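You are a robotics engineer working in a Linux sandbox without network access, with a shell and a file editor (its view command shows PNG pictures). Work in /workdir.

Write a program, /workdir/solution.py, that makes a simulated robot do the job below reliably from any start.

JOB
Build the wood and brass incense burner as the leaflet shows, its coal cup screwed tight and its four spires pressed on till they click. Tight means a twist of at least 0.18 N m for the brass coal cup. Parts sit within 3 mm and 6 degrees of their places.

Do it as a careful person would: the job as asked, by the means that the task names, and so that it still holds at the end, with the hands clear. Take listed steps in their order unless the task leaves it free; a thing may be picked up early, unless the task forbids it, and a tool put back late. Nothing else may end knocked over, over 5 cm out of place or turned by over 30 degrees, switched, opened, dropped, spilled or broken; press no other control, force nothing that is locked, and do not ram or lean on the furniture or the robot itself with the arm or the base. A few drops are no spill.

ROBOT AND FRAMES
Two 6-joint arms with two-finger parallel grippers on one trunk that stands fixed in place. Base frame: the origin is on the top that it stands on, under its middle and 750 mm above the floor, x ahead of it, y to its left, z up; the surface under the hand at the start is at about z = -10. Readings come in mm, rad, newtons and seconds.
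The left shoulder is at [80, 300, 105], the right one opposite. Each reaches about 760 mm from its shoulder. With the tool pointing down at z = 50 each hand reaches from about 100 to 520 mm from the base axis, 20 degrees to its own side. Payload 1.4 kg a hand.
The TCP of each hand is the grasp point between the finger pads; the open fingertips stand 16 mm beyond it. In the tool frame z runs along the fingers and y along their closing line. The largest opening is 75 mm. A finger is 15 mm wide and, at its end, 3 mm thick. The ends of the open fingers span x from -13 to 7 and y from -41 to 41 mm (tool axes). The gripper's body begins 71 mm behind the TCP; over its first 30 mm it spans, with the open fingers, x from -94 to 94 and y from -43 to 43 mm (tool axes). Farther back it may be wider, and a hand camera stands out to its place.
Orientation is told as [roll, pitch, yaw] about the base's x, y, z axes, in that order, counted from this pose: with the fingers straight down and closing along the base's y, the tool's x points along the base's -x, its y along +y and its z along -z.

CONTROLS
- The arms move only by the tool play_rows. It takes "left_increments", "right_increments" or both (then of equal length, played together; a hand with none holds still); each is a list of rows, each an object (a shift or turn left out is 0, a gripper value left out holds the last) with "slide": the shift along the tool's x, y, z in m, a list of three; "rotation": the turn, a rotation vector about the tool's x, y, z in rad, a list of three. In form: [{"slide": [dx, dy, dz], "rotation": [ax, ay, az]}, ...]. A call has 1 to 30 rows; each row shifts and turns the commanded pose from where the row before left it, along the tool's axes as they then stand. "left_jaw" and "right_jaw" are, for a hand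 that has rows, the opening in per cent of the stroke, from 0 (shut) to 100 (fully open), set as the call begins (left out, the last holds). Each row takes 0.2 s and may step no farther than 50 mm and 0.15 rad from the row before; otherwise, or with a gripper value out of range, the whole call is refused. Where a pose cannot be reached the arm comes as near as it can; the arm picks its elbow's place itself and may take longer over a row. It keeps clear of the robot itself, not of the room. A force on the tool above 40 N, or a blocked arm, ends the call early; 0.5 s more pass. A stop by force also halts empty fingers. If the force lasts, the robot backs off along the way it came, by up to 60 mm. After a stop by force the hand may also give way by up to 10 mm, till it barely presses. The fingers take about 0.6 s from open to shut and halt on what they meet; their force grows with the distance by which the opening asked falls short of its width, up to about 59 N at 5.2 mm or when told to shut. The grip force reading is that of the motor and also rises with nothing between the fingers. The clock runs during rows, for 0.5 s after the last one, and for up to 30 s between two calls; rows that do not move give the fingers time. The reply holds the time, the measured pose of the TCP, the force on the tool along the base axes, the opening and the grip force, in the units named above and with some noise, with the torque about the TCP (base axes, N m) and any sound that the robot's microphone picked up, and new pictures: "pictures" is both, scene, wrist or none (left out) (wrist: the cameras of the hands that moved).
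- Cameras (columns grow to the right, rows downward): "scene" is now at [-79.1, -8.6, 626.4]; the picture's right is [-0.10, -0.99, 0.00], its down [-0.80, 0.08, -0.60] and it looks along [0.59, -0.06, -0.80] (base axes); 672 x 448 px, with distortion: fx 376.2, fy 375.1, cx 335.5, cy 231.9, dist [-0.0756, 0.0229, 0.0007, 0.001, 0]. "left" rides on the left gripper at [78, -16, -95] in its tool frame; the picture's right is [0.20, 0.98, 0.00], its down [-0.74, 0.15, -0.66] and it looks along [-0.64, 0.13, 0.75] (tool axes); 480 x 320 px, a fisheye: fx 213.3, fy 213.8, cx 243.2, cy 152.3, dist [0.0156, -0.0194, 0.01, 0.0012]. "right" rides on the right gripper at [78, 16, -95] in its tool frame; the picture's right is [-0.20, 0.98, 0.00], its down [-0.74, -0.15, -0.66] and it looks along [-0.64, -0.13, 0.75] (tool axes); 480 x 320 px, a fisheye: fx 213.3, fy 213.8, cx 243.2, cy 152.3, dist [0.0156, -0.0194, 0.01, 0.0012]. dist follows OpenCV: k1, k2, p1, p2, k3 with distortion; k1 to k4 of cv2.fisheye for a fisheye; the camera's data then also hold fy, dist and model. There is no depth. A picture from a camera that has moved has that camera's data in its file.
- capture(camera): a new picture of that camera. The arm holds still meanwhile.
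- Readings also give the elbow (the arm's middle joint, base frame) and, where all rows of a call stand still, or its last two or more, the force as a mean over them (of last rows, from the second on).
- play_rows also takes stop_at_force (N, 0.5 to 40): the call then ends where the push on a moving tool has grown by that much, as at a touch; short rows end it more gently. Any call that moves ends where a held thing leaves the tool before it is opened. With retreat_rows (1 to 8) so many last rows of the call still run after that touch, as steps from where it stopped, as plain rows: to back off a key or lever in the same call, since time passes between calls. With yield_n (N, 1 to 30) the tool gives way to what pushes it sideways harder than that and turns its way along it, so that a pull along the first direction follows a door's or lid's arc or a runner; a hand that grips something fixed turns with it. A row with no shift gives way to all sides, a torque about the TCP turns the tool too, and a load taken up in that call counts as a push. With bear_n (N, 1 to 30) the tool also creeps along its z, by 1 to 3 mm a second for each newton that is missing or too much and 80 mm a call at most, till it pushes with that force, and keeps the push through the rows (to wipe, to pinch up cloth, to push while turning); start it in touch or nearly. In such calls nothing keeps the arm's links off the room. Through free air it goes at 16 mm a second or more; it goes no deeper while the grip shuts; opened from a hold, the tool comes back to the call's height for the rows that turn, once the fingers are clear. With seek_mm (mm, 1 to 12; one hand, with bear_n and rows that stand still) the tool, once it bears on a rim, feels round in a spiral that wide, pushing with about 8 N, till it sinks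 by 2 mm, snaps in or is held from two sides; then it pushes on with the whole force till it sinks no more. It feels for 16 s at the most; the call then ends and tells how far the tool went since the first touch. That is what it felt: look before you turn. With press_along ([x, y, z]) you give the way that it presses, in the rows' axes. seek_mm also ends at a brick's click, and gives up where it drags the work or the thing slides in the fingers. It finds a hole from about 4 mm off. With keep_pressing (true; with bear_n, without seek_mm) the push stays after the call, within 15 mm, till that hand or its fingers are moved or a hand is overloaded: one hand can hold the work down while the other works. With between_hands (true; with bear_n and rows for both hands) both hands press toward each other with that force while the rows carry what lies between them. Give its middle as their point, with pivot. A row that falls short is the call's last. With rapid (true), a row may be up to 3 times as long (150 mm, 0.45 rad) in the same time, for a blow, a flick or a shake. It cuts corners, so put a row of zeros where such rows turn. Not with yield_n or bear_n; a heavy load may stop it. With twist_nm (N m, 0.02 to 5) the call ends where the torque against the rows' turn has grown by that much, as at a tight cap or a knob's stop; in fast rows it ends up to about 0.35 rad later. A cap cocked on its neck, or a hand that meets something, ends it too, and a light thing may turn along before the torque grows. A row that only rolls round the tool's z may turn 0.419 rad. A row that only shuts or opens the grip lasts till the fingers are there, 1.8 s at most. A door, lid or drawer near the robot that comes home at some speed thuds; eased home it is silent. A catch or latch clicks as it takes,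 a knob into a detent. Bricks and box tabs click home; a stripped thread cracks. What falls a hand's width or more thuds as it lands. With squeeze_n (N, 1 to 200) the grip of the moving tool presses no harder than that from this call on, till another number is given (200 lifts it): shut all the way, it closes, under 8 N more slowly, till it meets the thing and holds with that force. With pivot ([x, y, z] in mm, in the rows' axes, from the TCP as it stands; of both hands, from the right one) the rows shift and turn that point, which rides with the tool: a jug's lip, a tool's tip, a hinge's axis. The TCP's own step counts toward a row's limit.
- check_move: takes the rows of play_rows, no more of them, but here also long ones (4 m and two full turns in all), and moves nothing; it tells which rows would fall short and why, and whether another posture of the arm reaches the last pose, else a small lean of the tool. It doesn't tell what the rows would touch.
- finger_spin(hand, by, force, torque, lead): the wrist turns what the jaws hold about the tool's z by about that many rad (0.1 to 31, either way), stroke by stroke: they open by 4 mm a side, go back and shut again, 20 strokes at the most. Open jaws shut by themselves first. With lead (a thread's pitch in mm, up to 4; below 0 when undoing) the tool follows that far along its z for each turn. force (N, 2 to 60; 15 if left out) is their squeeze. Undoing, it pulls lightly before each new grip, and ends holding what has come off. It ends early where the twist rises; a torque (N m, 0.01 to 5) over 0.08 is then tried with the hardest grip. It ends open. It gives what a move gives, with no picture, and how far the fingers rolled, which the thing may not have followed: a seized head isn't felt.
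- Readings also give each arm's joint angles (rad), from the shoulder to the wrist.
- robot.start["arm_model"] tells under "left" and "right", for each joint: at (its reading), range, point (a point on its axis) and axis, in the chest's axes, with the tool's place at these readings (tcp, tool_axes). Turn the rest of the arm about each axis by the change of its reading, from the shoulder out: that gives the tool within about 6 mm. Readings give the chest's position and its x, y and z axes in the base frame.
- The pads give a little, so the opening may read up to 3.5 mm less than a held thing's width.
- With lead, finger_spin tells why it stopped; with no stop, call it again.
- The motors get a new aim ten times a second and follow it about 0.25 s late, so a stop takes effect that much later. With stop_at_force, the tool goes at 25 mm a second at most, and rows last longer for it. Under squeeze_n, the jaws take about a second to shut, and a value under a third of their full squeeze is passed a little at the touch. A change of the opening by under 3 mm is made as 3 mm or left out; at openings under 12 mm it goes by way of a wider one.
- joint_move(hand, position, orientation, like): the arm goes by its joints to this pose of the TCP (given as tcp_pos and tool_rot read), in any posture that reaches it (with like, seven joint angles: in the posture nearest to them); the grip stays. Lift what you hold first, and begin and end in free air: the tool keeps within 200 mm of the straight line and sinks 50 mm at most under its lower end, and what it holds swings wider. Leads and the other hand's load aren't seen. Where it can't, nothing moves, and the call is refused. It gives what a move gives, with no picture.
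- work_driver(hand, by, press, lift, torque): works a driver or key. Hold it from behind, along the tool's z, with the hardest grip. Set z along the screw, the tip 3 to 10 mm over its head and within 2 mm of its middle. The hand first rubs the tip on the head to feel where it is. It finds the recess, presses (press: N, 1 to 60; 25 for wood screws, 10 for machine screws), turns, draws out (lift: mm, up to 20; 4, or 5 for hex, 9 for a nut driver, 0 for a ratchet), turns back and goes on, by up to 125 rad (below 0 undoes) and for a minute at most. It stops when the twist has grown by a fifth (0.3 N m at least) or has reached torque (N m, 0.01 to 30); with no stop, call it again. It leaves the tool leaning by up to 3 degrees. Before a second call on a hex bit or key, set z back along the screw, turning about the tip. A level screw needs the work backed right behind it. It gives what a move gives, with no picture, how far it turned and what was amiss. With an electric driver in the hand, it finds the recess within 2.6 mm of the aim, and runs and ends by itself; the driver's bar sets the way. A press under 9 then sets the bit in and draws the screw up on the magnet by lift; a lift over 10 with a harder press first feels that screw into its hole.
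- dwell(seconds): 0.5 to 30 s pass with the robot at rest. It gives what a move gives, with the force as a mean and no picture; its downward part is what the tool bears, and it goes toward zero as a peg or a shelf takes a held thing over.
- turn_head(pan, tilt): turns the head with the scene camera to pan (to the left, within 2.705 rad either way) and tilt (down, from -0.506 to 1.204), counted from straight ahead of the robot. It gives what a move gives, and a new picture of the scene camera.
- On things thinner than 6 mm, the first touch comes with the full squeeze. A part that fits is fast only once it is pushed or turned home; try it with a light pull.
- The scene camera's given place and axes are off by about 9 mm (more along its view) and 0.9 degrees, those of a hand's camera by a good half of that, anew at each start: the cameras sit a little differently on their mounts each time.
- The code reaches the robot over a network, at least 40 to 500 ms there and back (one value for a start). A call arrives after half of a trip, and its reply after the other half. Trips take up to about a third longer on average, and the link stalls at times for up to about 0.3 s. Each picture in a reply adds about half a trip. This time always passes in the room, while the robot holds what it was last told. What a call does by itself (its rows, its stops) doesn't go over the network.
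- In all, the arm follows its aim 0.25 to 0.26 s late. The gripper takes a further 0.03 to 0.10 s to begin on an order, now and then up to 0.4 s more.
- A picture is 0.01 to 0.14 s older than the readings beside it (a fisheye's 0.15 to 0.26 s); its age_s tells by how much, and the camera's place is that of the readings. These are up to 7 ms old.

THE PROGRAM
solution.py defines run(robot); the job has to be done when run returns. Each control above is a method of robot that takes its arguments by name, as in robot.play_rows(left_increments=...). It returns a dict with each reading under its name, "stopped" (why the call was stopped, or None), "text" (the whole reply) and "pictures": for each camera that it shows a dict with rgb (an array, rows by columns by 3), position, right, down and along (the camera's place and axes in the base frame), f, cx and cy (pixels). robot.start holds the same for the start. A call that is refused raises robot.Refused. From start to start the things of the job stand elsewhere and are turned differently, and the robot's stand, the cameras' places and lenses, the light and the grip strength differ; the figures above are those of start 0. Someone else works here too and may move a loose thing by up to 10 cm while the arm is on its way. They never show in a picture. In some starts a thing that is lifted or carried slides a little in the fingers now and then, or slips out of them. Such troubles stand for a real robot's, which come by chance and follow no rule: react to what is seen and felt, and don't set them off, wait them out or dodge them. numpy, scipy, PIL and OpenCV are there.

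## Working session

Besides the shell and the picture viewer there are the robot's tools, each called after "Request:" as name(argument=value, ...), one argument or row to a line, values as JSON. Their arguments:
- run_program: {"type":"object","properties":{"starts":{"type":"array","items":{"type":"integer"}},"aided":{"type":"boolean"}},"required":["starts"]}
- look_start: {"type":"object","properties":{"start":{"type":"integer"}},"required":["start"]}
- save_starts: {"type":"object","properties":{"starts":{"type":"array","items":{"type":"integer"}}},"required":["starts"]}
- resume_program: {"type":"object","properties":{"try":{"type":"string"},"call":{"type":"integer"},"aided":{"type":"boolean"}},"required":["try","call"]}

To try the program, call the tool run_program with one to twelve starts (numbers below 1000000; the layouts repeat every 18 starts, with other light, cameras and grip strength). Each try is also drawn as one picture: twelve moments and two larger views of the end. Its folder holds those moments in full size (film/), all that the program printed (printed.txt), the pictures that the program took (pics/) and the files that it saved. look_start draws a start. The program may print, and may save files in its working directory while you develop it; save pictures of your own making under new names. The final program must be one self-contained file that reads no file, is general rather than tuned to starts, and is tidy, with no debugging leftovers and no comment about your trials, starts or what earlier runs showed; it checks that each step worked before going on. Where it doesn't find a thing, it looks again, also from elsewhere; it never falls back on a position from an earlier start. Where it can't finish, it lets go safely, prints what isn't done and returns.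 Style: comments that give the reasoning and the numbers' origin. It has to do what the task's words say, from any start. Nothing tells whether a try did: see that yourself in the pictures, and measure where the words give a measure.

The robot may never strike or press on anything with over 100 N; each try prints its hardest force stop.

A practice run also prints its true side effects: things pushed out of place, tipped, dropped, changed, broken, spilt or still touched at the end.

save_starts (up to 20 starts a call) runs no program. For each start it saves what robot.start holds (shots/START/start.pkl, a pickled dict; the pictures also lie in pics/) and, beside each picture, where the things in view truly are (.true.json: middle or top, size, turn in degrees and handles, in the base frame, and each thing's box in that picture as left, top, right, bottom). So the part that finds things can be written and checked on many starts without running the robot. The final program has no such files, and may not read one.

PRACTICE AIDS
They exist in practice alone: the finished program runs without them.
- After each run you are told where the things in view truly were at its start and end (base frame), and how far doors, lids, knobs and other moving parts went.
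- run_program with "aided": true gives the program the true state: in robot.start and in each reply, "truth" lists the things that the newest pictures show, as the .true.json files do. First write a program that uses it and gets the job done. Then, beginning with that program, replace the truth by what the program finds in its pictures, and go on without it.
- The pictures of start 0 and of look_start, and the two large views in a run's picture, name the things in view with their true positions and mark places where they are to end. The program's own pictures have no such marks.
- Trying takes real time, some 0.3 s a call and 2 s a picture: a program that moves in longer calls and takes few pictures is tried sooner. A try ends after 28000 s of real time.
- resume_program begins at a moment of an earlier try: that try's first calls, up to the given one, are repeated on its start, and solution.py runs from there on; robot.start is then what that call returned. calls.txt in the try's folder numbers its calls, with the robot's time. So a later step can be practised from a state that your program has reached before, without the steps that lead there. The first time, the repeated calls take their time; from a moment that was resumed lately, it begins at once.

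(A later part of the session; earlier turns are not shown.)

```bash
cd /workdir && cat src/h_world.py src/j_plan.py
```

```text
# --------------------------------------------------------------------------------------
# The table with all that is on it: looking at it, and keeping clear of it.
# --------------------------------------------------------------------------------------

# The robot's own fixed parts: the camera's pole, and the arms' feet on their plates.
FIXTURES = ([Body(FINGER, [(0, 0), (52, 0), (52, 80), (38, 90), (38, 250), (0, 250)]),
             Body(FINGER, [(0, 0), (60, 0), (60, 450), (0, 450)], at=(-45, 0, 250))]
            + [Body(FINGER, [(0, 0), (45, 0), (45, 60), (62, 75), (62, 148), (0, 148)], at=(60, y, 0))
               for y in (300, -300)]
            + [Body(FINGER, [(0, 0), (42, 0), (42, 14), (0, 14)], True, (60, y + dy, -10))
               for y in (300, -300) for dy in (-60, 0, 60)])
SEEN = 0.45  # a thing is taken as seen when this share of its edges lies where it should


class World:
    """The link to the robot, and all that is known of it and of the things."""

    def __init__(self, robot):
        self.robot, self.reply = robot, robot.start
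        self.belief = Belief()
        # The top lies up to a centimetre under the base's origin.
        self.table = Frame(self.belief, None, pose(-5 * UP), variances([0.01, 0.01, 4], 0.01))
        self.hands = [Hand(self, self.belief, 'left', 1), Hand(self, self.belief, 'right', -1)]
        self.neck = Frame(self.belief, None, pose(), variances(0, 0))
        self.eye = Frame(self.belief, self.neck, pose(), variances([6, 6, 12], 0.8))
        self.stock = [Thing(self.belief, kind) for kind in
                      [LEAFLET, FOOT, HEAD, HOLDER, TIN, CUP, DOME, SPINDLE] + [PILLAR, SPIRE] * 4]
        self.heard = ''
        self.setbacks, self.dice = 0, np.random.default_rng(0)
        for hand in self.hands:
            self.see_fingers(hand, View(robot.start['pictures'][hand.name]))

    @property
    def things(self):
        return [thing for thing in self.stock if thing.known]

    def all(self, kind):
        return [thing for thing in self.stock if thing.kind is kind]

    def call(self, control, **arguments):
        try:
            self.reply = getattr(self.robot, control)(**arguments)
        except self.robot.Refused as refusal:
            raise Mishap(f'{control} was refused: {refusal}') from refusal
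        self.heard += str(self.reply.get('heard') or '')
        for hand in self.hands:
            hand.hear(self.reply)
            hand.linkage.follow()
        return self.reply

    def picture(self, hand=None):
        """A new picture from a hand's camera, or from the scene camera, and that camera."""
        name = hand.name if hand else 'scene'
        view = View(self.robot.capture(camera=name)['pictures'][name])
        if not hand:
            self.neck.local = view.given
        return view, hand.camera if hand else self.eye

    def see_fingers(self, hand, view):
        """The fingers' outline tells how the camera sits on its mount."""
        noise = variances(0.3, 0.2)
        fit = Fit(view, [(fingers(hand.opening, 3), hand.camera.sees(hand.tool))],
                  self.belief.spread(hand.camera, hand.tool) + noise)
        if fit.quality > SEEN:
            self.belief.learn(hand.camera, hand.tool, fit.frame, fit.spread, noise)

    def scene(self, camera, but=()):
        """All that a camera may have in view, in its frame."""
        eye = inverse(camera.pose)
        scene = [(thing.kind.shape, eye @ thing.pose) for thing in self.things if thing not in but]
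        for hand in self.hands:
            middles, radii = hand.balls(hand.linkage.angles)
            count = len(ARM_BALLS) if camera is hand.camera else None
            scene += [(fingers(hand.opening), eye @ hand.tool.pose),
                      (Shape([Balls(middles[:count], radii[:count])]), eye)]
        return scene

    def orient(self, view, camera, thing):
        """Which way a lying thing points is hard to tell from afar, so a close look tries others."""
        spread = self.belief.spread(camera, thing) + thing.level(5, 10)
        scene = self.scene(camera, [thing])

        def quality(change):
            return Fit(view, [(thing.kind.shape, camera.sees(thing) @ change)] + scene,
                       restated(spread, inverse(change))).quality

        present = quality(pose())
        if present < 0.8:
            best = max(inverse(thing.pose) @ about(thing.middle, turn(Z, SPINS)) @ thing.pose, key=quality)
            if quality(best) > max(present + 0.1, 0.6):
                thing.restate(best)

    def see(self, view, camera, thing):
        """Correct the belief by a thing's outline.

        Returns how well it fits, 0 if it is not there, or None if it is hidden."""
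        if view.fisheye and thing.parent is self.table and lean(thing.pose) > 20 * DEG:
            self.orient(view, camera, thing)
        start = camera.sees(thing)
        # What a fit cannot know: the model's size is good to 0.3 per cent, which tells as distance.
        middle = thing.kind.body.middle
        noise = variances(0.15, 0.25)
        noise[:3, :3] += np.outer(*[0.003 * (inverse(start)[:3, 3] - middle)] * 2)
        noise = restated(noise, pose(middle))
        scene = [(thing.kind.shape, start)] + self.scene(camera, [thing])
        tight = self.belief.spread(camera, thing) + noise
        # What is fitted, or shown by other things in this picture to be in place, has not moved.
        doubted = (self.belief.chain(camera, thing) - view.confirmed
                   - {other for other in self.stock if other.fitted})
        slack, slopes = self.belief.slack(doubted), self.belief.slopes(camera, thing)
        fit, loose = Fit(view, scene, tight), Fit(view, scene, tight + slopes @ slack @ slopes.T)
        if (loose.quality > max(SEEN, fit.quality - 0.03)
                and loose.evidence(loose.prior) > loose.evidence(tight) + 5):
            fit = loose
        if fit.quality <= SEEN or fit.surprise() > 40:
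            return 0 if fit.visible() else None
        self.belief.cov += slack * (fit is loose)
        self.belief.learn(camera, thing, fit.frame, fit.spread, noise)
        view.confirmed |= doubted
        return fit.quality

    def look(self, hand, things):
        """Take a picture and look for these things in it, in their order. Returns those seen."""
        view, camera = self.picture(hand)
        return [thing for thing in things if self.see(view, camera, thing)]

    def around(self, place, reach):
        """The things near a place, the large ones, which fix the camera's pose best, first."""
        near = [thing for thing in self.things if thing.kind not in (LEAFLET, TIN)
                and norm(thing.middle - place) < reach + thing.kind.body.extent]
        return sorted(near, key=lambda thing: -thing.kind.body.extent)

    def gaps(self, points, but=()):
        """How far points are from the nearest fixture or thing."""
        gaps = np.min([body.distance(points) for body in FIXTURES], 0)
        for thing in self.things:
            if thing not in but:
                local = apply(inverse(thing.pose), points)
                for body in thing.kind.shape.bodies:
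                    gaps = np.minimum(gaps, body.distance(local))
        return gaps

    def clearance(self, hand, postures, opening, but=(), skin=None):
        """How near the arm, and the skin of what it holds, come to anything in each posture."""
        middles, radii = hand.balls(postures, opening, skin)
        bulky = len(hand.cover)
        heights = middles[..., 2] - self.table.pose[2, 3]
        # Fingers and load may all but touch the table.
        heights[..., bulky:] += 14 * (heights[..., bulky:] - radii[bulky:] + 1.5)
        gaps = np.minimum(heights, self.gaps(middles, but))
        other = self.hands[hand is self.hands[0]]
        for middle, radius in zip(*other.balls(PARKED)):
            gaps[..., :bulky] = np.minimum(gaps[..., :bulky],
                                           norm(middles[..., :bulky, :] - middle) - radius - 20)
        own = norm(middles[..., :4, :] - middles[..., bulky - 1:bulky, :]) - radii[:4] - 16
        return np.minimum((gaps - radii).min(-1), own.min(-1))  # own: camera against upper arm

    def stops(self, hand, end):
        """Postures by which a way may leave its end: over it, round about, and drawn in."""
        shifts = np.vstack([np.outer([40, 80, 130, 190, 260], UP),
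                            self.dice.normal(UP, 0.8, (40, 3)) * np.linspace(20, 140, 40)[:, None]])
        raised = np.clip(hand.solve(shifted(hand.chain(end)[-1], shifts)),
                         np.minimum(end, LOWEST + 0.1), np.maximum(end, HIGHEST - 0.06))
        return np.vstack([raised, [end[0], -0.25, 1.4, 1.3, 0, 0], [end[0], *PARKED[1:]]])

    def route(self, hand, goal, opening):
        """Postures that lead to a goal high over the things, by the shortest way that is clear."""
        ends = np.array([hand.solve(hand.command), goal])
        skin = apply(hand.held.local, hand.held.kind.skin) if hand.held else None
        places = hand.chain(ends)[-1][:, :3, 3]
        tight = self.clearance(hand, ends, opening, [hand.held], skin)

        def risk(postures):
            """The cost of coming within 30 mm of things, or within 110 mm of the table, where
            one may have been moved to. Less is asked near the way's ends."""
            tools = hand.chain(postures)[-1]
            offsets = tools[:, None, :3, 3] - places
            gaps = self.clearance(hand, postures, opening, [hand.held], skin)
            wish = np.minimum(30, (tight + 0.25 * norm(offsets)).min(1))
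            low = apply(tools, [[0, 0, 16]] if skin is None else skin)[..., 2].min(1)
            sunk = np.minimum(110, 0.8 * norm(offsets[..., :2]).min(1)) - low
            return np.where(gaps < np.minimum(wish - 3, wish / 3), np.inf,
                            np.maximum(wish - gaps - 2, 0) / 4 + np.maximum(sunk, 0) / 20)

        stops = np.vstack([ends] + [self.stops(hand, end) for end in ends])
        lengths, risks = norm(stops[:, None] - stops) + 0.15, risk(stops)
        # A leg is checked in full only once it is part of the way that seems best.
        costs, checked = lengths + np.maximum(risks[:, None], risks), set()
        while True:
            totals, onward = dijkstra(costs, indices=1, return_predecessors=True)
            if np.isinf(totals[0]):
                raise Mishap(f'there is no clear way for the {hand.name} arm')
            way = [0]
            while way[-1] != 1:
                way.append(onward[way[-1]])
            legs = set(zip(way, way[1:])) - checked
            if not legs:
                return stops[way[1:]]
            for a, b in legs:
                leg = np.linspace(stops[a], stops[b], int(lengths[a, b] / 0.035))
                costs[a, b] = costs[b, a] = lengths[a, b] + risk(leg).max()
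            checked |= legs

    def travel(self, hand, goal, opening=None):
        """Go to a posture through free air, with the other arm out of the way."""
        other = self.hands[hand is self.hands[0]]
        if goal is not PARKED:
            self.park(other)
        for _ in range(3):
            way = self.route(hand, goal, max(hand.opening, opening or 0))
            trouble = hand.play(hand.sweep(way, *((30, 0.11) if hand.held else ())), opening, 1)
            if not trouble:
                return hand.anchor()
            if self.reply['stopped']:  # a row that merely fell short is worth another try
                break
        raise Mishap(f'the {hand.name} arm stopped: {trouble}')

    def park(self, hand):
        if not hand.parked():
            self.travel(hand, PARKED)


# --------------------------------------------------------------------------------------
# Planning: which hand takes a thing how, so that it can also put it where it is to go.
# Costs are about 1 for an awkward but sound choice, and infinite for an impossible one.
# --------------------------------------------------------------------------------------

def wide(kind, hold):
    """The opening in which a hand comes to a thing and leaves it."""
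    return min(kind.span(hold) + (12 if kind is SPIRE else 18), 75)


def backed(tools, distance):
    """Tools drawn back, half along the fingers and half upward: the grasp stays in view."""
    return shifted(tools, distance * unit(UP - tools[..., :3, 2]))


def awkwardness(world, hand, stages, thing, opening=75, caution=1):
    """The cost of each of some alternatives, given the tool's poses (stages x alternatives).

    A plan is made with caution, so that it still holds when things are seen better."""
    postures = hand.posture(np.array(stages))
    spare = room(postures).min(0)
    costs = np.full(len(spare), np.inf)
    able = spare > 0.01 + 0.03 * caution
    if able.any():
        postures = postures[:, able]
        gap = world.clearance(hand, postures, opening, [thing]).min(0)
        stretch = np.maximum(1 - postures[0, :, 2], 0)  # a straight arm is soft and inexact
        costs[able] = np.where(gap > 1.5 * caution - 0.5, 3 * np.exp(-spare[able] / 0.07) + 6 * np.exp(-gap / 4)
                               + postures[0, :, 4:] ** 2 @ [0.4, 0.08] + stretch, np.inf)
    # After setbacks chance has a say, so that the same failing choice is not made for ever.
    return costs + 0.3 * caution * min(world.setbacks, 4) * world.dice.random(len(costs))


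def grips(kind, frame, cramped):
    """The ways to hold a thing that rests in a pose: its own pose (which end counts as its
    top), the grip, the tool's poses that give that grip, and its cost."""
    ends = [frame, frame @ kind.reversal] if kind in (PILLAR, SPINDLE) else [frame]
    for end in ends:
        if lean(end) < 20 * DEG:
            for hold, cost in kind.grips:
                yield end, hold, spun(end, kind.spins) @ hold, cost
        elif lean(end) < 150 * DEG and not kind.body.square:
            # Where room is short, the hand may lean aside, or take a spire by base and tip.
            skews = range(0, 360, 90 if cramped and kind is SPIRE else 180)
            rolls = np.array([0, 13, -13] if cramped else [0]) * DEG
            for skew, tilt, roll in itertools.product(skews, range(-52, 53, 13), rolls):
                endwise = skew % 180 > 0
                point = kind.body.middle if endwise else UP * kind.hold
                # The fingertips, 16 mm past the TCP and 11 wide, stay 1.5 mm over the table.
                height = apply(kind.resting(lean(end) / DEG, 0), point)[2] - 1.5
                height -= 5.5 * abs(np.sin(tilt * DEG)) + (kind.width / 2 + 3) * abs(roll)
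                depth = max(kind.depth, 16 - height / np.cos(tilt * DEG))
                axes = turn(Z, bearing(end[:3, 2]) + skew * DEG) @ turn(X, roll)
                tool = grip(apply(end, point), depth, tilt, axes)
                if depth < 14:
                    yield end, inverse(end) @ tool, tool[None], (tilt / 40) ** 2 + 2 * endwise + 8 * abs(roll)


def takings(world, hand, thing, hold, tools, caution=1):
    stages = [tools, backed(tools, 20), backed(tools, 50), shifted(tools, 25 * UP)]
    return awkwardness(world, hand, stages, thing, wide(thing.kind, hold), caution)


class Goal:
    """Seats on a base, in every spin, of which any will do for a kind of thing."""

    def __init__(self, kind, base, seats):
        self.base, self.travel = base, kind.travel if isinstance(base, Thing) else 5
        self.seats = np.concatenate([spun(seat, kind.spins) for seat in seats])


def puttings(world, hand, thing, hold, goal, caution=1):
    """The cost of putting a thing, held in some grip, into each seat of a goal."""
    seats = goal.base.pose @ goal.seats
    tools = seats @ hold
    above = shifted(tools, (goal.travel + 12) * UP)
    stages = [tools, backed(tools, 20), backed(tools, 45), above]
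    costs = awkwardness(world, hand, stages, thing, wide(thing.kind, hold), caution)
    if goal.base is not world.table and thing.kind.span(hold) != thing.kind.width:
        costs[:] = np.inf  # a pad covers its hole
    if np.isfinite(costs).any():  # the hand's camera should see where the thing goes in
        mouths = seats[:, :3, 3] + (goal.travel + 3) * UP
        sight = np.linspace(mouths, (above @ hand.camera.local)[:, :3, 3], 20)[2:14]
        costs += 0.7 * (world.gaps(sight, [thing]).min(0) < 4)
        if thing.kind is CUP and goal.base is not world.table:  # it needs room to be turned
            costs += 6 / (costs < costs.min() + 1.5).sum()
    return costs


Way = collections.namedtuple('Way', 'cost thing hand end tool goal', defaults=[np.inf] + [None] * 5)


def cheapest(ways):
    return min(ways, key=lambda way: way.cost, default=Way())


def ways_to_take(world, thing, frame, cramped=False):
    """All ways to take a thing from a pose, the best first."""
    ways = []
    for hand, (end, hold, tools, cost) in itertools.product(world.hands, grips(thing.kind, frame, cramped)):
        costs = cost + takings(world, hand, thing, hold, tools)
        if np.isfinite(costs.min()):
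            ways.append(Way(costs.min(), thing, hand, end, tools[costs.argmin()]))
    return sorted(ways, key=lambda way: way.cost)


def best_way(world, ways, goal):
    """Of some ways to take a thing, the best for bringing it straight to a goal."""
    best = Way()
    for way in ways:
        if way.cost < best.cost:
            costs = puttings(world, way.hand, way.thing, inverse(way.end) @ way.tool, goal)
            best = cheapest([best, way._replace(cost=way.cost + costs.min(), goal=goal)])
    return best


def direct_way(world, thing, goal):
    return best_way(world, ways_to_take(world, thing, thing.pose), goal)


def free_spots(world, thing):
    """Poses in which a thing can rest on the table between the arms, the best places first."""
    kind = thing.kind
    places = np.array([[x, y, 0] for x in range(200, 461, 35) for y in range(-175, 176, 35)])
    disc = np.vstack([ring(share * kind.body.extent, 0, 0, 8) for share in (0.2, 0.6, 1)])
    free = world.gaps(apply(world.table.pose, places[:, None] + disc), [thing]).min(1)
    for _ in range(4):
        best = (np.minimum(free, 45) - norm(places - [290, 0, 0]) / 20).argmax()
        if free[best] < 15:
            break
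        place = places[best]
        free[norm(places - place) < 90] = -np.inf
        if kind in (PILLAR, SPIRE):  # these stand too unsteadily
            yield from (pose(place + kind.radius * UP, turn(Z, SPINS[::3]) @ turn(Y, np.pi / 2))
                        @ pose(-kind.body.middle))
        else:
            yield from pose(place, turn(Z, SPINS[:6 if kind.body.square else 1:2]))


def plan(world, things, goal):
    """The best way for one of some things to a goal, or to a spot from which it can go on."""
    best = cheapest(direct_way(world, thing, goal) for thing in things)
    detour = 3.0  # setting down and taking up again is worth avoiding
    for thing in things:
        ways = ways_to_take(world, thing, thing.pose, True) if best.cost > detour + 2.5 else []
        best = cheapest([best, best_way(world, ways, goal)])
        for spot in free_spots(world, thing):
            if not ways or best.cost < ways[0].cost + detour + 2.5:
                break
            first = best_way(world, ways[:20], Goal(thing.kind, world.table, [spot]))
            if first.cost + detour < best.cost:
                second = best_way(world, ways_to_take(world, thing, world.table.pose @ spot), goal)
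                best = cheapest([best, first._replace(cost=first.cost + detour + second.cost)])
        if best.hand:
            return best
    raise Mishap(f'no hand can bring the {things[0].kind.name} to its place')
```

```bash
cd /workdir && cat src/c_parts.py src/k_survey.py; cat dev/sm.sh dev/lg.sh dev/rs.sh
```

```text
# --------------------------------------------------------------------------------------
# The parts. Their profiles were fitted to close pictures, to about 0.3 mm. A part's origin
# is the middle of its lower end, and its z points up when it is in its place.
# --------------------------------------------------------------------------------------

FOOT_TOP, ROD_TOP = 53.4, 150.6
TENON, SHAFT = 11.0, 64.0  # a pillar's ends, and its length between them (the spindle's too)
HEAD_FLOOR, HEAD_RIM, PIN = 22.0, 48.0, 8.5
CUP_RIM, DOME_LIP = 54.0, 6.2
THREAD, PITCH = 4.0, 1.0  # how far the cup is screwed down, and how far with each turn
WALL_SLOPE = np.arctan2(60 - 46.1, HEAD_RIM - HEAD_FLOOR)  # of the head's outer faces
SPINS = np.arange(0, 360, 15) * DEG


def mirrored(half, length):
    return half + [(r, length - z) for r, z in half[::-1]]


def grip(point, depth, tilt, axes=np.eye(3)):
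    """The tool with a point at some depth between its pads, and its camera side tilted down."""
    return pose(point, axes @ turn(Y, -tilt * DEG) @ DOWN) @ pose([1, 0, -depth])


class Kind:
    """A kind of thing. The first of its bodies is the main one."""

    def __init__(self, name, bodies, marks=()):
        self.name, self.shape, self.body = name, Shape(bodies, marks), bodies[0]


class Part(Kind):
    """A kind of round or square thing.

    rests: the leans, in degrees, in which it can lie on the table, the usual one first;
    width: between the pads when it is held; hold: the height on it that the pads take;
    depth: how far beyond the TCP that is; tilts: the tool's, in degrees, the best first;
    travel: how far it sinks from where it first meets its peg or hole to its seat;
    weight: in newtons."""

    def __init__(self, name, bodies, marks=(), rests=(0,), width=0, hold=0, depth=0, tilts=(),
                 travel=0, weight=0.3):
        super().__init__(name, bodies, marks)
        self.rests, self.width, self.hold, self.depth = rests, width, hold, depth
        self.travel, self.weight = travel, weight
        self.radius, self.height = self.body.start.max(0)
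        self.reversal = pose(UP * self.height, DOWN)  # turns it end for end
        self.spins = SPINS[::6] if self.body.square else SPINS
        self.grips = [(grip(UP * hold, depth, tilt), abs(tilt - tilts[0]) / 40) for tilt in tilts]
        # A few points on its edges, about a centimetre apart, stand for it when it is carried.
        points = np.vstack([body.creases[:, 0] + body.at for body in bodies])
        cells = points // min(self.radius, 15)
        self.skin = points[np.unique(cells, axis=0, return_index=True)[1]]

    def span(self, hold):
        """Its width between the pads in a grip, which is the tool's pose in its own frame."""
        return self.height if abs(hold[2, 1]) > 0.9 else self.width

    def resting(self, rest, headings):
        """Its poses on a level face, with its middle over that face's origin."""
        sine, cosine = np.sin(rest * DEG), np.cos(rest * DEG)
        place = [-sine * self.height / 2, 0, (self.body.start @ [sine, -cosine]).max()]
        return pose(axes=turn(Z, headings)) @ pose(place, turn(Y, rest * DEG))


FOOT = Part('foot',
            [Body(WOOD, [(0, 0), (62, 0), (62, 10.9), (57.4, 10.9), (43.7, 40), (46, 41),
                         (46, FOOT_TOP), (0, FOOT_TOP)], square=True),
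             Body(BRASS, [(0, FOOT_TOP), (2.8, FOOT_TOP), (2.8, ROD_TOP - 1.5), (1.6, ROD_TOP),
                          (0, ROD_TOP)])],
            [(ring(4.6, *corner * 30, FOOT_TOP), HOLE, WOOD) for corner in CORNERS]
            + panels(51.5, 25.8, -25.3 * DEG, (35, 9.2), 12.6, 6))
HOLDER = Part('pillar holder', [Body(BEECH, [(0, 0), (50, 0), (50, 20), (0, 20)], square=True)])
TIN = Part('tin of polish', [Body(BRASS, [(0, 0), (39.5, 0), (39.5, 28), (0, 28)])])
SPINDLE = Part('spindle',
               [Body(RED, mirrored([(0, 0), (12.7, 0), (12.7, 7.7), (7.9, 14), (11.4, 23),
                                    (12.2, 29)], SHAFT))],
               [(ring(4, 0, 0, SHAFT), HOLE, RED)],
               rests=(0, 90), width=26, hold=60, depth=5, tilts=(30, 20, 10, 0, -12, 40, 50, 60, 72),
               travel=ROD_TOP - FOOT_TOP)
PILLAR = Part('pillar',
              [Body(WOOD, mirrored([(0, 0), (3.1, 0), (4.3, 1.5), (4.3, TENON), (8.7, TENON),
                                    (8.7, 18.5), (8.2, 24.2), (6.4, 27.2), (8.1, 40)],
                                   SHAFT + 2 * TENON))],
              rests=(90,), width=18, hold=70, depth=5, tilts=(32, 22, 10, 0, -12, 42, 52, 62, 74),
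              travel=TENON)
HEAD = Part('head',
            [Body(WOOD, [(0, 0), (46.1, 0), (46.1, 21.7), (60, HEAD_RIM), (45.1, HEAD_RIM),
                         (36, HEAD_FLOOR), (0, HEAD_FLOOR)], square=True)]
            + [Body(BRASS, [(0, 0), (2.3, 0), (2.3, PIN - 1), (1.4, PIN), (0, PIN)],
                    at=(*corner * 53, HEAD_RIM)) for corner in CORNERS],
            [(ring(3.7, 0, 0, HEAD_FLOOR), HOLE, WOOD)] + panels(53.3, 35, WALL_SLOPE, (38.5, 9.3), 13.8, 6.2),
            width=13.5, weight=1.8, travel=ROD_TOP - FOOT_TOP - SHAFT)
CUP = Part('coal cup',
           [Body(BRASS, [(0, 0), (15.7, 0), (15.5, 15.6), (23.8, 25.4), (27.3, 37.6),
                         (27.5, CUP_RIM), (25, CUP_RIM), (24.5, 38), (15, 23), (0, 23)])],
           rests=(0, 71), width=55, weight=1.5, hold=46, depth=6, tilts=(28, 18, 5, -8, 38, 48, 58),
           travel=HEAD.travel - HEAD_FLOOR)
SPIRE = Part('spire',
             [Body(BRASS, [(0, 0), (7.3, 0), (7.3, 2.7), (6.5, 5), (7.3, 7.5), (7.2, 16.7),
                           (4.6, 23.2), (1, 33), (0, 33)])],
             [(ring(3, 0, 0, 0)[::-1], HOLE, BRASS)],
             rests=(90, 0), width=14.5, hold=13, depth=10, tilts=(30, 20, 10, 0, 40, 48, 56), travel=PIN)
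DOME = Part('dome',
            [Body(BRASS, [(0, 0), (24, 0), (24, DOME_LIP), (28, DOME_LIP), (27.2, 8.5), (23.6, 16),
                          (18.5, 22), (12, 26.8), (5.4, 31), (6.8, 35), (6.8, 45.6), (0, 50.5)])],
            rests=(0, 119), width=14, hold=41, depth=10, tilts=(35, 25, 12, 0, -12, 45, 55),
            travel=DOME_LIP)
# The head is wider than the hand opens, so it is taken by a wall. It would swing till the
# wall's outer face lay flat on a pad, so the tool leans by that slope from the outset.
HEAD.grips = [(grip([0, -49.5, 39.5], 7, tilt, turn(X, WALL_SLOPE) @ turn(Z, side)),
               abs(tilt - 15) / 40) for tilt in (-10, 2, 15, 28, 40) for side in (0, np.pi)]

# In the leaflet's order: what each kind of part goes on, and its seats there.
SEATS = {SPINDLE: (FOOT, [pose(FOOT_TOP * UP)]),
         PILLAR: (FOOT, [pose([*corner * 30, FOOT_TOP - TENON]) for corner in CORNERS]),
         HEAD: (FOOT, [pose((FOOT_TOP + SHAFT) * UP)]),
         CUP: (HEAD, [pose(HEAD_FLOOR * UP)]),
         SPIRE: (HEAD, [pose([*corner * 53, HEAD_RIM]) for corner in CORNERS]),
         DOME: (CUP, [pose((CUP_RIM - DOME_LIP) * UP)])}
HOLDER_SEATS = [pose([*corner * 26, HOLDER.height - TENON]) for corner in CORNERS]

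# The leaflet is an A3 card that leans back on a prop; its x runs to the reader's right.
LEAFLET_FACE = pose([0, -97, 0], turn(X, 63.2 * DEG))
LEAFLET = Kind('leaflet',
               [Block(TABLE, *[np.array([[x, -97, 0], [x, 97, 0], [x, 37, 265]], float)
                               for x in (-210, 210)], False)],
               [(apply(LEAFLET_FACE, (CORNERS * 34 + [102, 49]) @ np.eye(2, 3)), WOOD, TABLE)])
# The middles of its printed pictures, the dark square "from above" first.
LEAFLET_PRINT = apply(LEAFLET_FACE, np.array(
    [[102, 49], [-100, 30], [-100, 71], [-149, 118], [-48, 125], [-149, 203], [-49, 201],
     [52, 200], [153, 233]]) @ np.eye(2, 3))


# --------------------------------------------------------------------------------------
# Looking round for the things, at the start and whenever one is not where it was.
# --------------------------------------------------------------------------------------

PANS = (0, 0.75, -0.75)  # with a tilt of 0.95 rad these views cover all that the arms reach
TOUR = [(250, 0)] + [(x, y * side) for side in (1, -1) for x, y in
                     ((450, 130), (250, 280), (430, 450), (220, 560), (0, 520), (80, 130))]


class Survey(World):

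    def vacant(self, thing, base, seats):
        """The seats on a base that no other thing of the same kind has taken."""
        taken = [base.sees(other)[:2, 3] for other in self.all(thing.kind)
                 if other.parent is base and other is not thing]
        return [seat for seat in seats if all(norm(seat[:2, 3] - place) > 15 for place in taken)]

    def seat(self, thing, base, seat):
        thing.put(base, seat, variances([0.4, 0.4, 1], 1))
        thing.slack = variances(2, 3)

    def scan(self, hand=None):
        """Take a picture, forget what has left its place on the table, and look for the lost."""
        view, camera = self.picture(hand)
        for thing in self.around(camera.pose[:3, 3], 300 if hand else np.inf):
            if self.see(view, camera, thing) == 0 and thing.parent is self.table and not hand:
                thing.lose()
        leaflet, = self.all(LEAFLET)
        if not hand and not leaflet.known:
            Search(self, view, camera).find_leaflet(leaflet)
        Search(self, view, camera).find_parts()
        # What has slipped from the fingers may have dropped into a seat.
        for thing in self.stock:
            if hand and thing.kind in SEATS:
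                for kind, seats in [SEATS[thing.kind]] + [(HOLDER, HOLDER_SEATS)] * (thing.kind is PILLAR):
                    base, = self.all(kind)
                    for seat in self.vacant(thing, base, seats):
                        if not thing.parent and base in view.confirmed:
                            self.seat(thing, base, seat)
                            if not self.see(view, camera, thing):
                                thing.lose()

    def face(self, pan):
        self.call('turn_head', pan=float(pan), tilt=0.95)

    def hover(self, place, thing):
        """Bring a free hand's camera to some 270 mm from a place. Returns that hand."""
        choices = []
        for hand, tilt in itertools.product(self.hands, (-35, -15, 5)):
            tools = (pose(place, turn(Z, SPINS)) @ grip(0 * UP, 0, tilt)
                     @ pose(1.2 * hand.camera.local[:3, 3]))
            costs = awkwardness(self, hand, [tools], thing) + (np.inf if hand.held else 0)
            choices.append(Way(costs.min(), hand=hand, tool=tools[costs.argmin()]))
        best = cheapest(choices)
        if np.isinf(best.cost):
            raise Mishap('no hand can look there')
        self.travel(best.hand, best.hand.posture(best.tool), 75)
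        return best.hand

    def viewpoints(self, thing):
        """Move on from one view to the next, each time giving the hand whose camera has it,
        or None for the scene camera."""
        yield from [hand for hand in self.hands if not hand.parked()] + [None]
        if thing.pose[:2, 3].any():  # it has been seen before
            with contextlib.suppress(Mishap):
                yield self.hover(np.minimum(thing.middle, [np.inf, np.inf, 80]), thing)
        for hand in self.hands:
            self.park(hand)
        for pan in PANS:
            yield self.face(pan)
        for hand, swivel in itertools.product(self.hands, (1.0, -0.7)):  # parked arms hide a strip
            with contextlib.suppress(Mishap):
                self.travel(hand, PARKED + swivel * hand.side * np.eye(6)[0])
                yield self.face(PANS[hand.side])
        for x, y in TOUR:
            with contextlib.suppress(Mishap):
                yield self.hover([x, y, 60], thing)

    def find(self, thing):
        """Look from more and more places till a thing is found, then face the burner again."""
        if thing.known:
            return
        for hand in self.viewpoints(thing):
            self.scan(hand)
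            if thing.known:
                return self.face(bearing(self.all(FOOT)[0].middle - self.eye.pose[:3, 3]))
        raise Failure(f'the {thing.kind.name} cannot be found')

    def take_stock(self):
        for hand in self.hands:
            # Nothing is known yet. Rearing at the shoulder takes a hand up and no farther out.
            hand.play(hand.sweep([hand.solve(hand.command) + [0, -0.5, 0.1, 0, 0, 0]]))
            self.park(hand)
        (leaflet,), (holder,), (foot,) = map(self.all, (LEAFLET, HOLDER, FOOT))
        for pillar, seat in zip(self.all(PILLAR), HOLDER_SEATS):
            self.seat(pillar, holder, seat)  # each is looked at closely before it is taken
        for pan in PANS:
            if not leaflet.known:
                self.face(pan)
                Search(self, *self.picture()).find_leaflet(leaflet)
        for pan in PANS:
            if len(self.things) < len(self.stock):
                self.face(pan)
                Search(self, *self.picture()).find_parts()
        self.face(bearing(foot.middle - self.eye.pose[:3, 3]))


#!/bin/bash
# summary of runs: sm.sh 026
cd /workdir
for d in runs/$1*; do echo "== $d"; python3 - $d <<'PY'
import sys,re
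o=[]
for l in open(sys.argv[1]+'/log.txt'):
    w=l.split()+["",""]
    if w[2]=='plan': o.append(f'|{w[0]} {w[3][:3]}{w[3][5:]} {w[4][0]}{w[5][:3]}'+('' if w[6]=='None' else 'T'))
    elif w[2]=='grasp': o.append(f't{float(w[6]):.0f}')
    elif w[2]=='lowered': o.append('h'+re.findall(r'-?[\d.]+',l.split('off')[1])[2])
    elif w[2] in('MISHAP','FAILURE'): o.append(f'\n  **{w[0]} '+' '.join(w[3:])[:110]+'**')
    elif w[2]=='!!': o.append('!'+re.sub(r"[{}']|heard': ",'',' '.join(w[3:]))[:25])
    elif w[2]=='hover': o.append('H')
    elif w[2]=='END': o.append(l.strip())
print(*o)
PY
done
#!/bin/bash
# short log: lg.sh run from to
cd /workdir; awk -v a=${2:-0} -v b=${3:-99999} '$1>=a && $1<=b' runs/$1*/log.txt | grep -v -E "${4:-^[0-9]+ [0-9]+s (n|x|reach|left|right) }" | cut -c1-${5:-190}
#!/bin/bash
# rs.sh run call: build solution.py for resuming
cd /workdir; d=$(basename runs/$1*); cat src/*.py dev/wrap.py $3 | sed "s#runs/CK#runs/$d/ck_$2.pkl#" > solution.py; python3 -m py_compile solution.py; ls runs/$d/ck_$2.pkl
```

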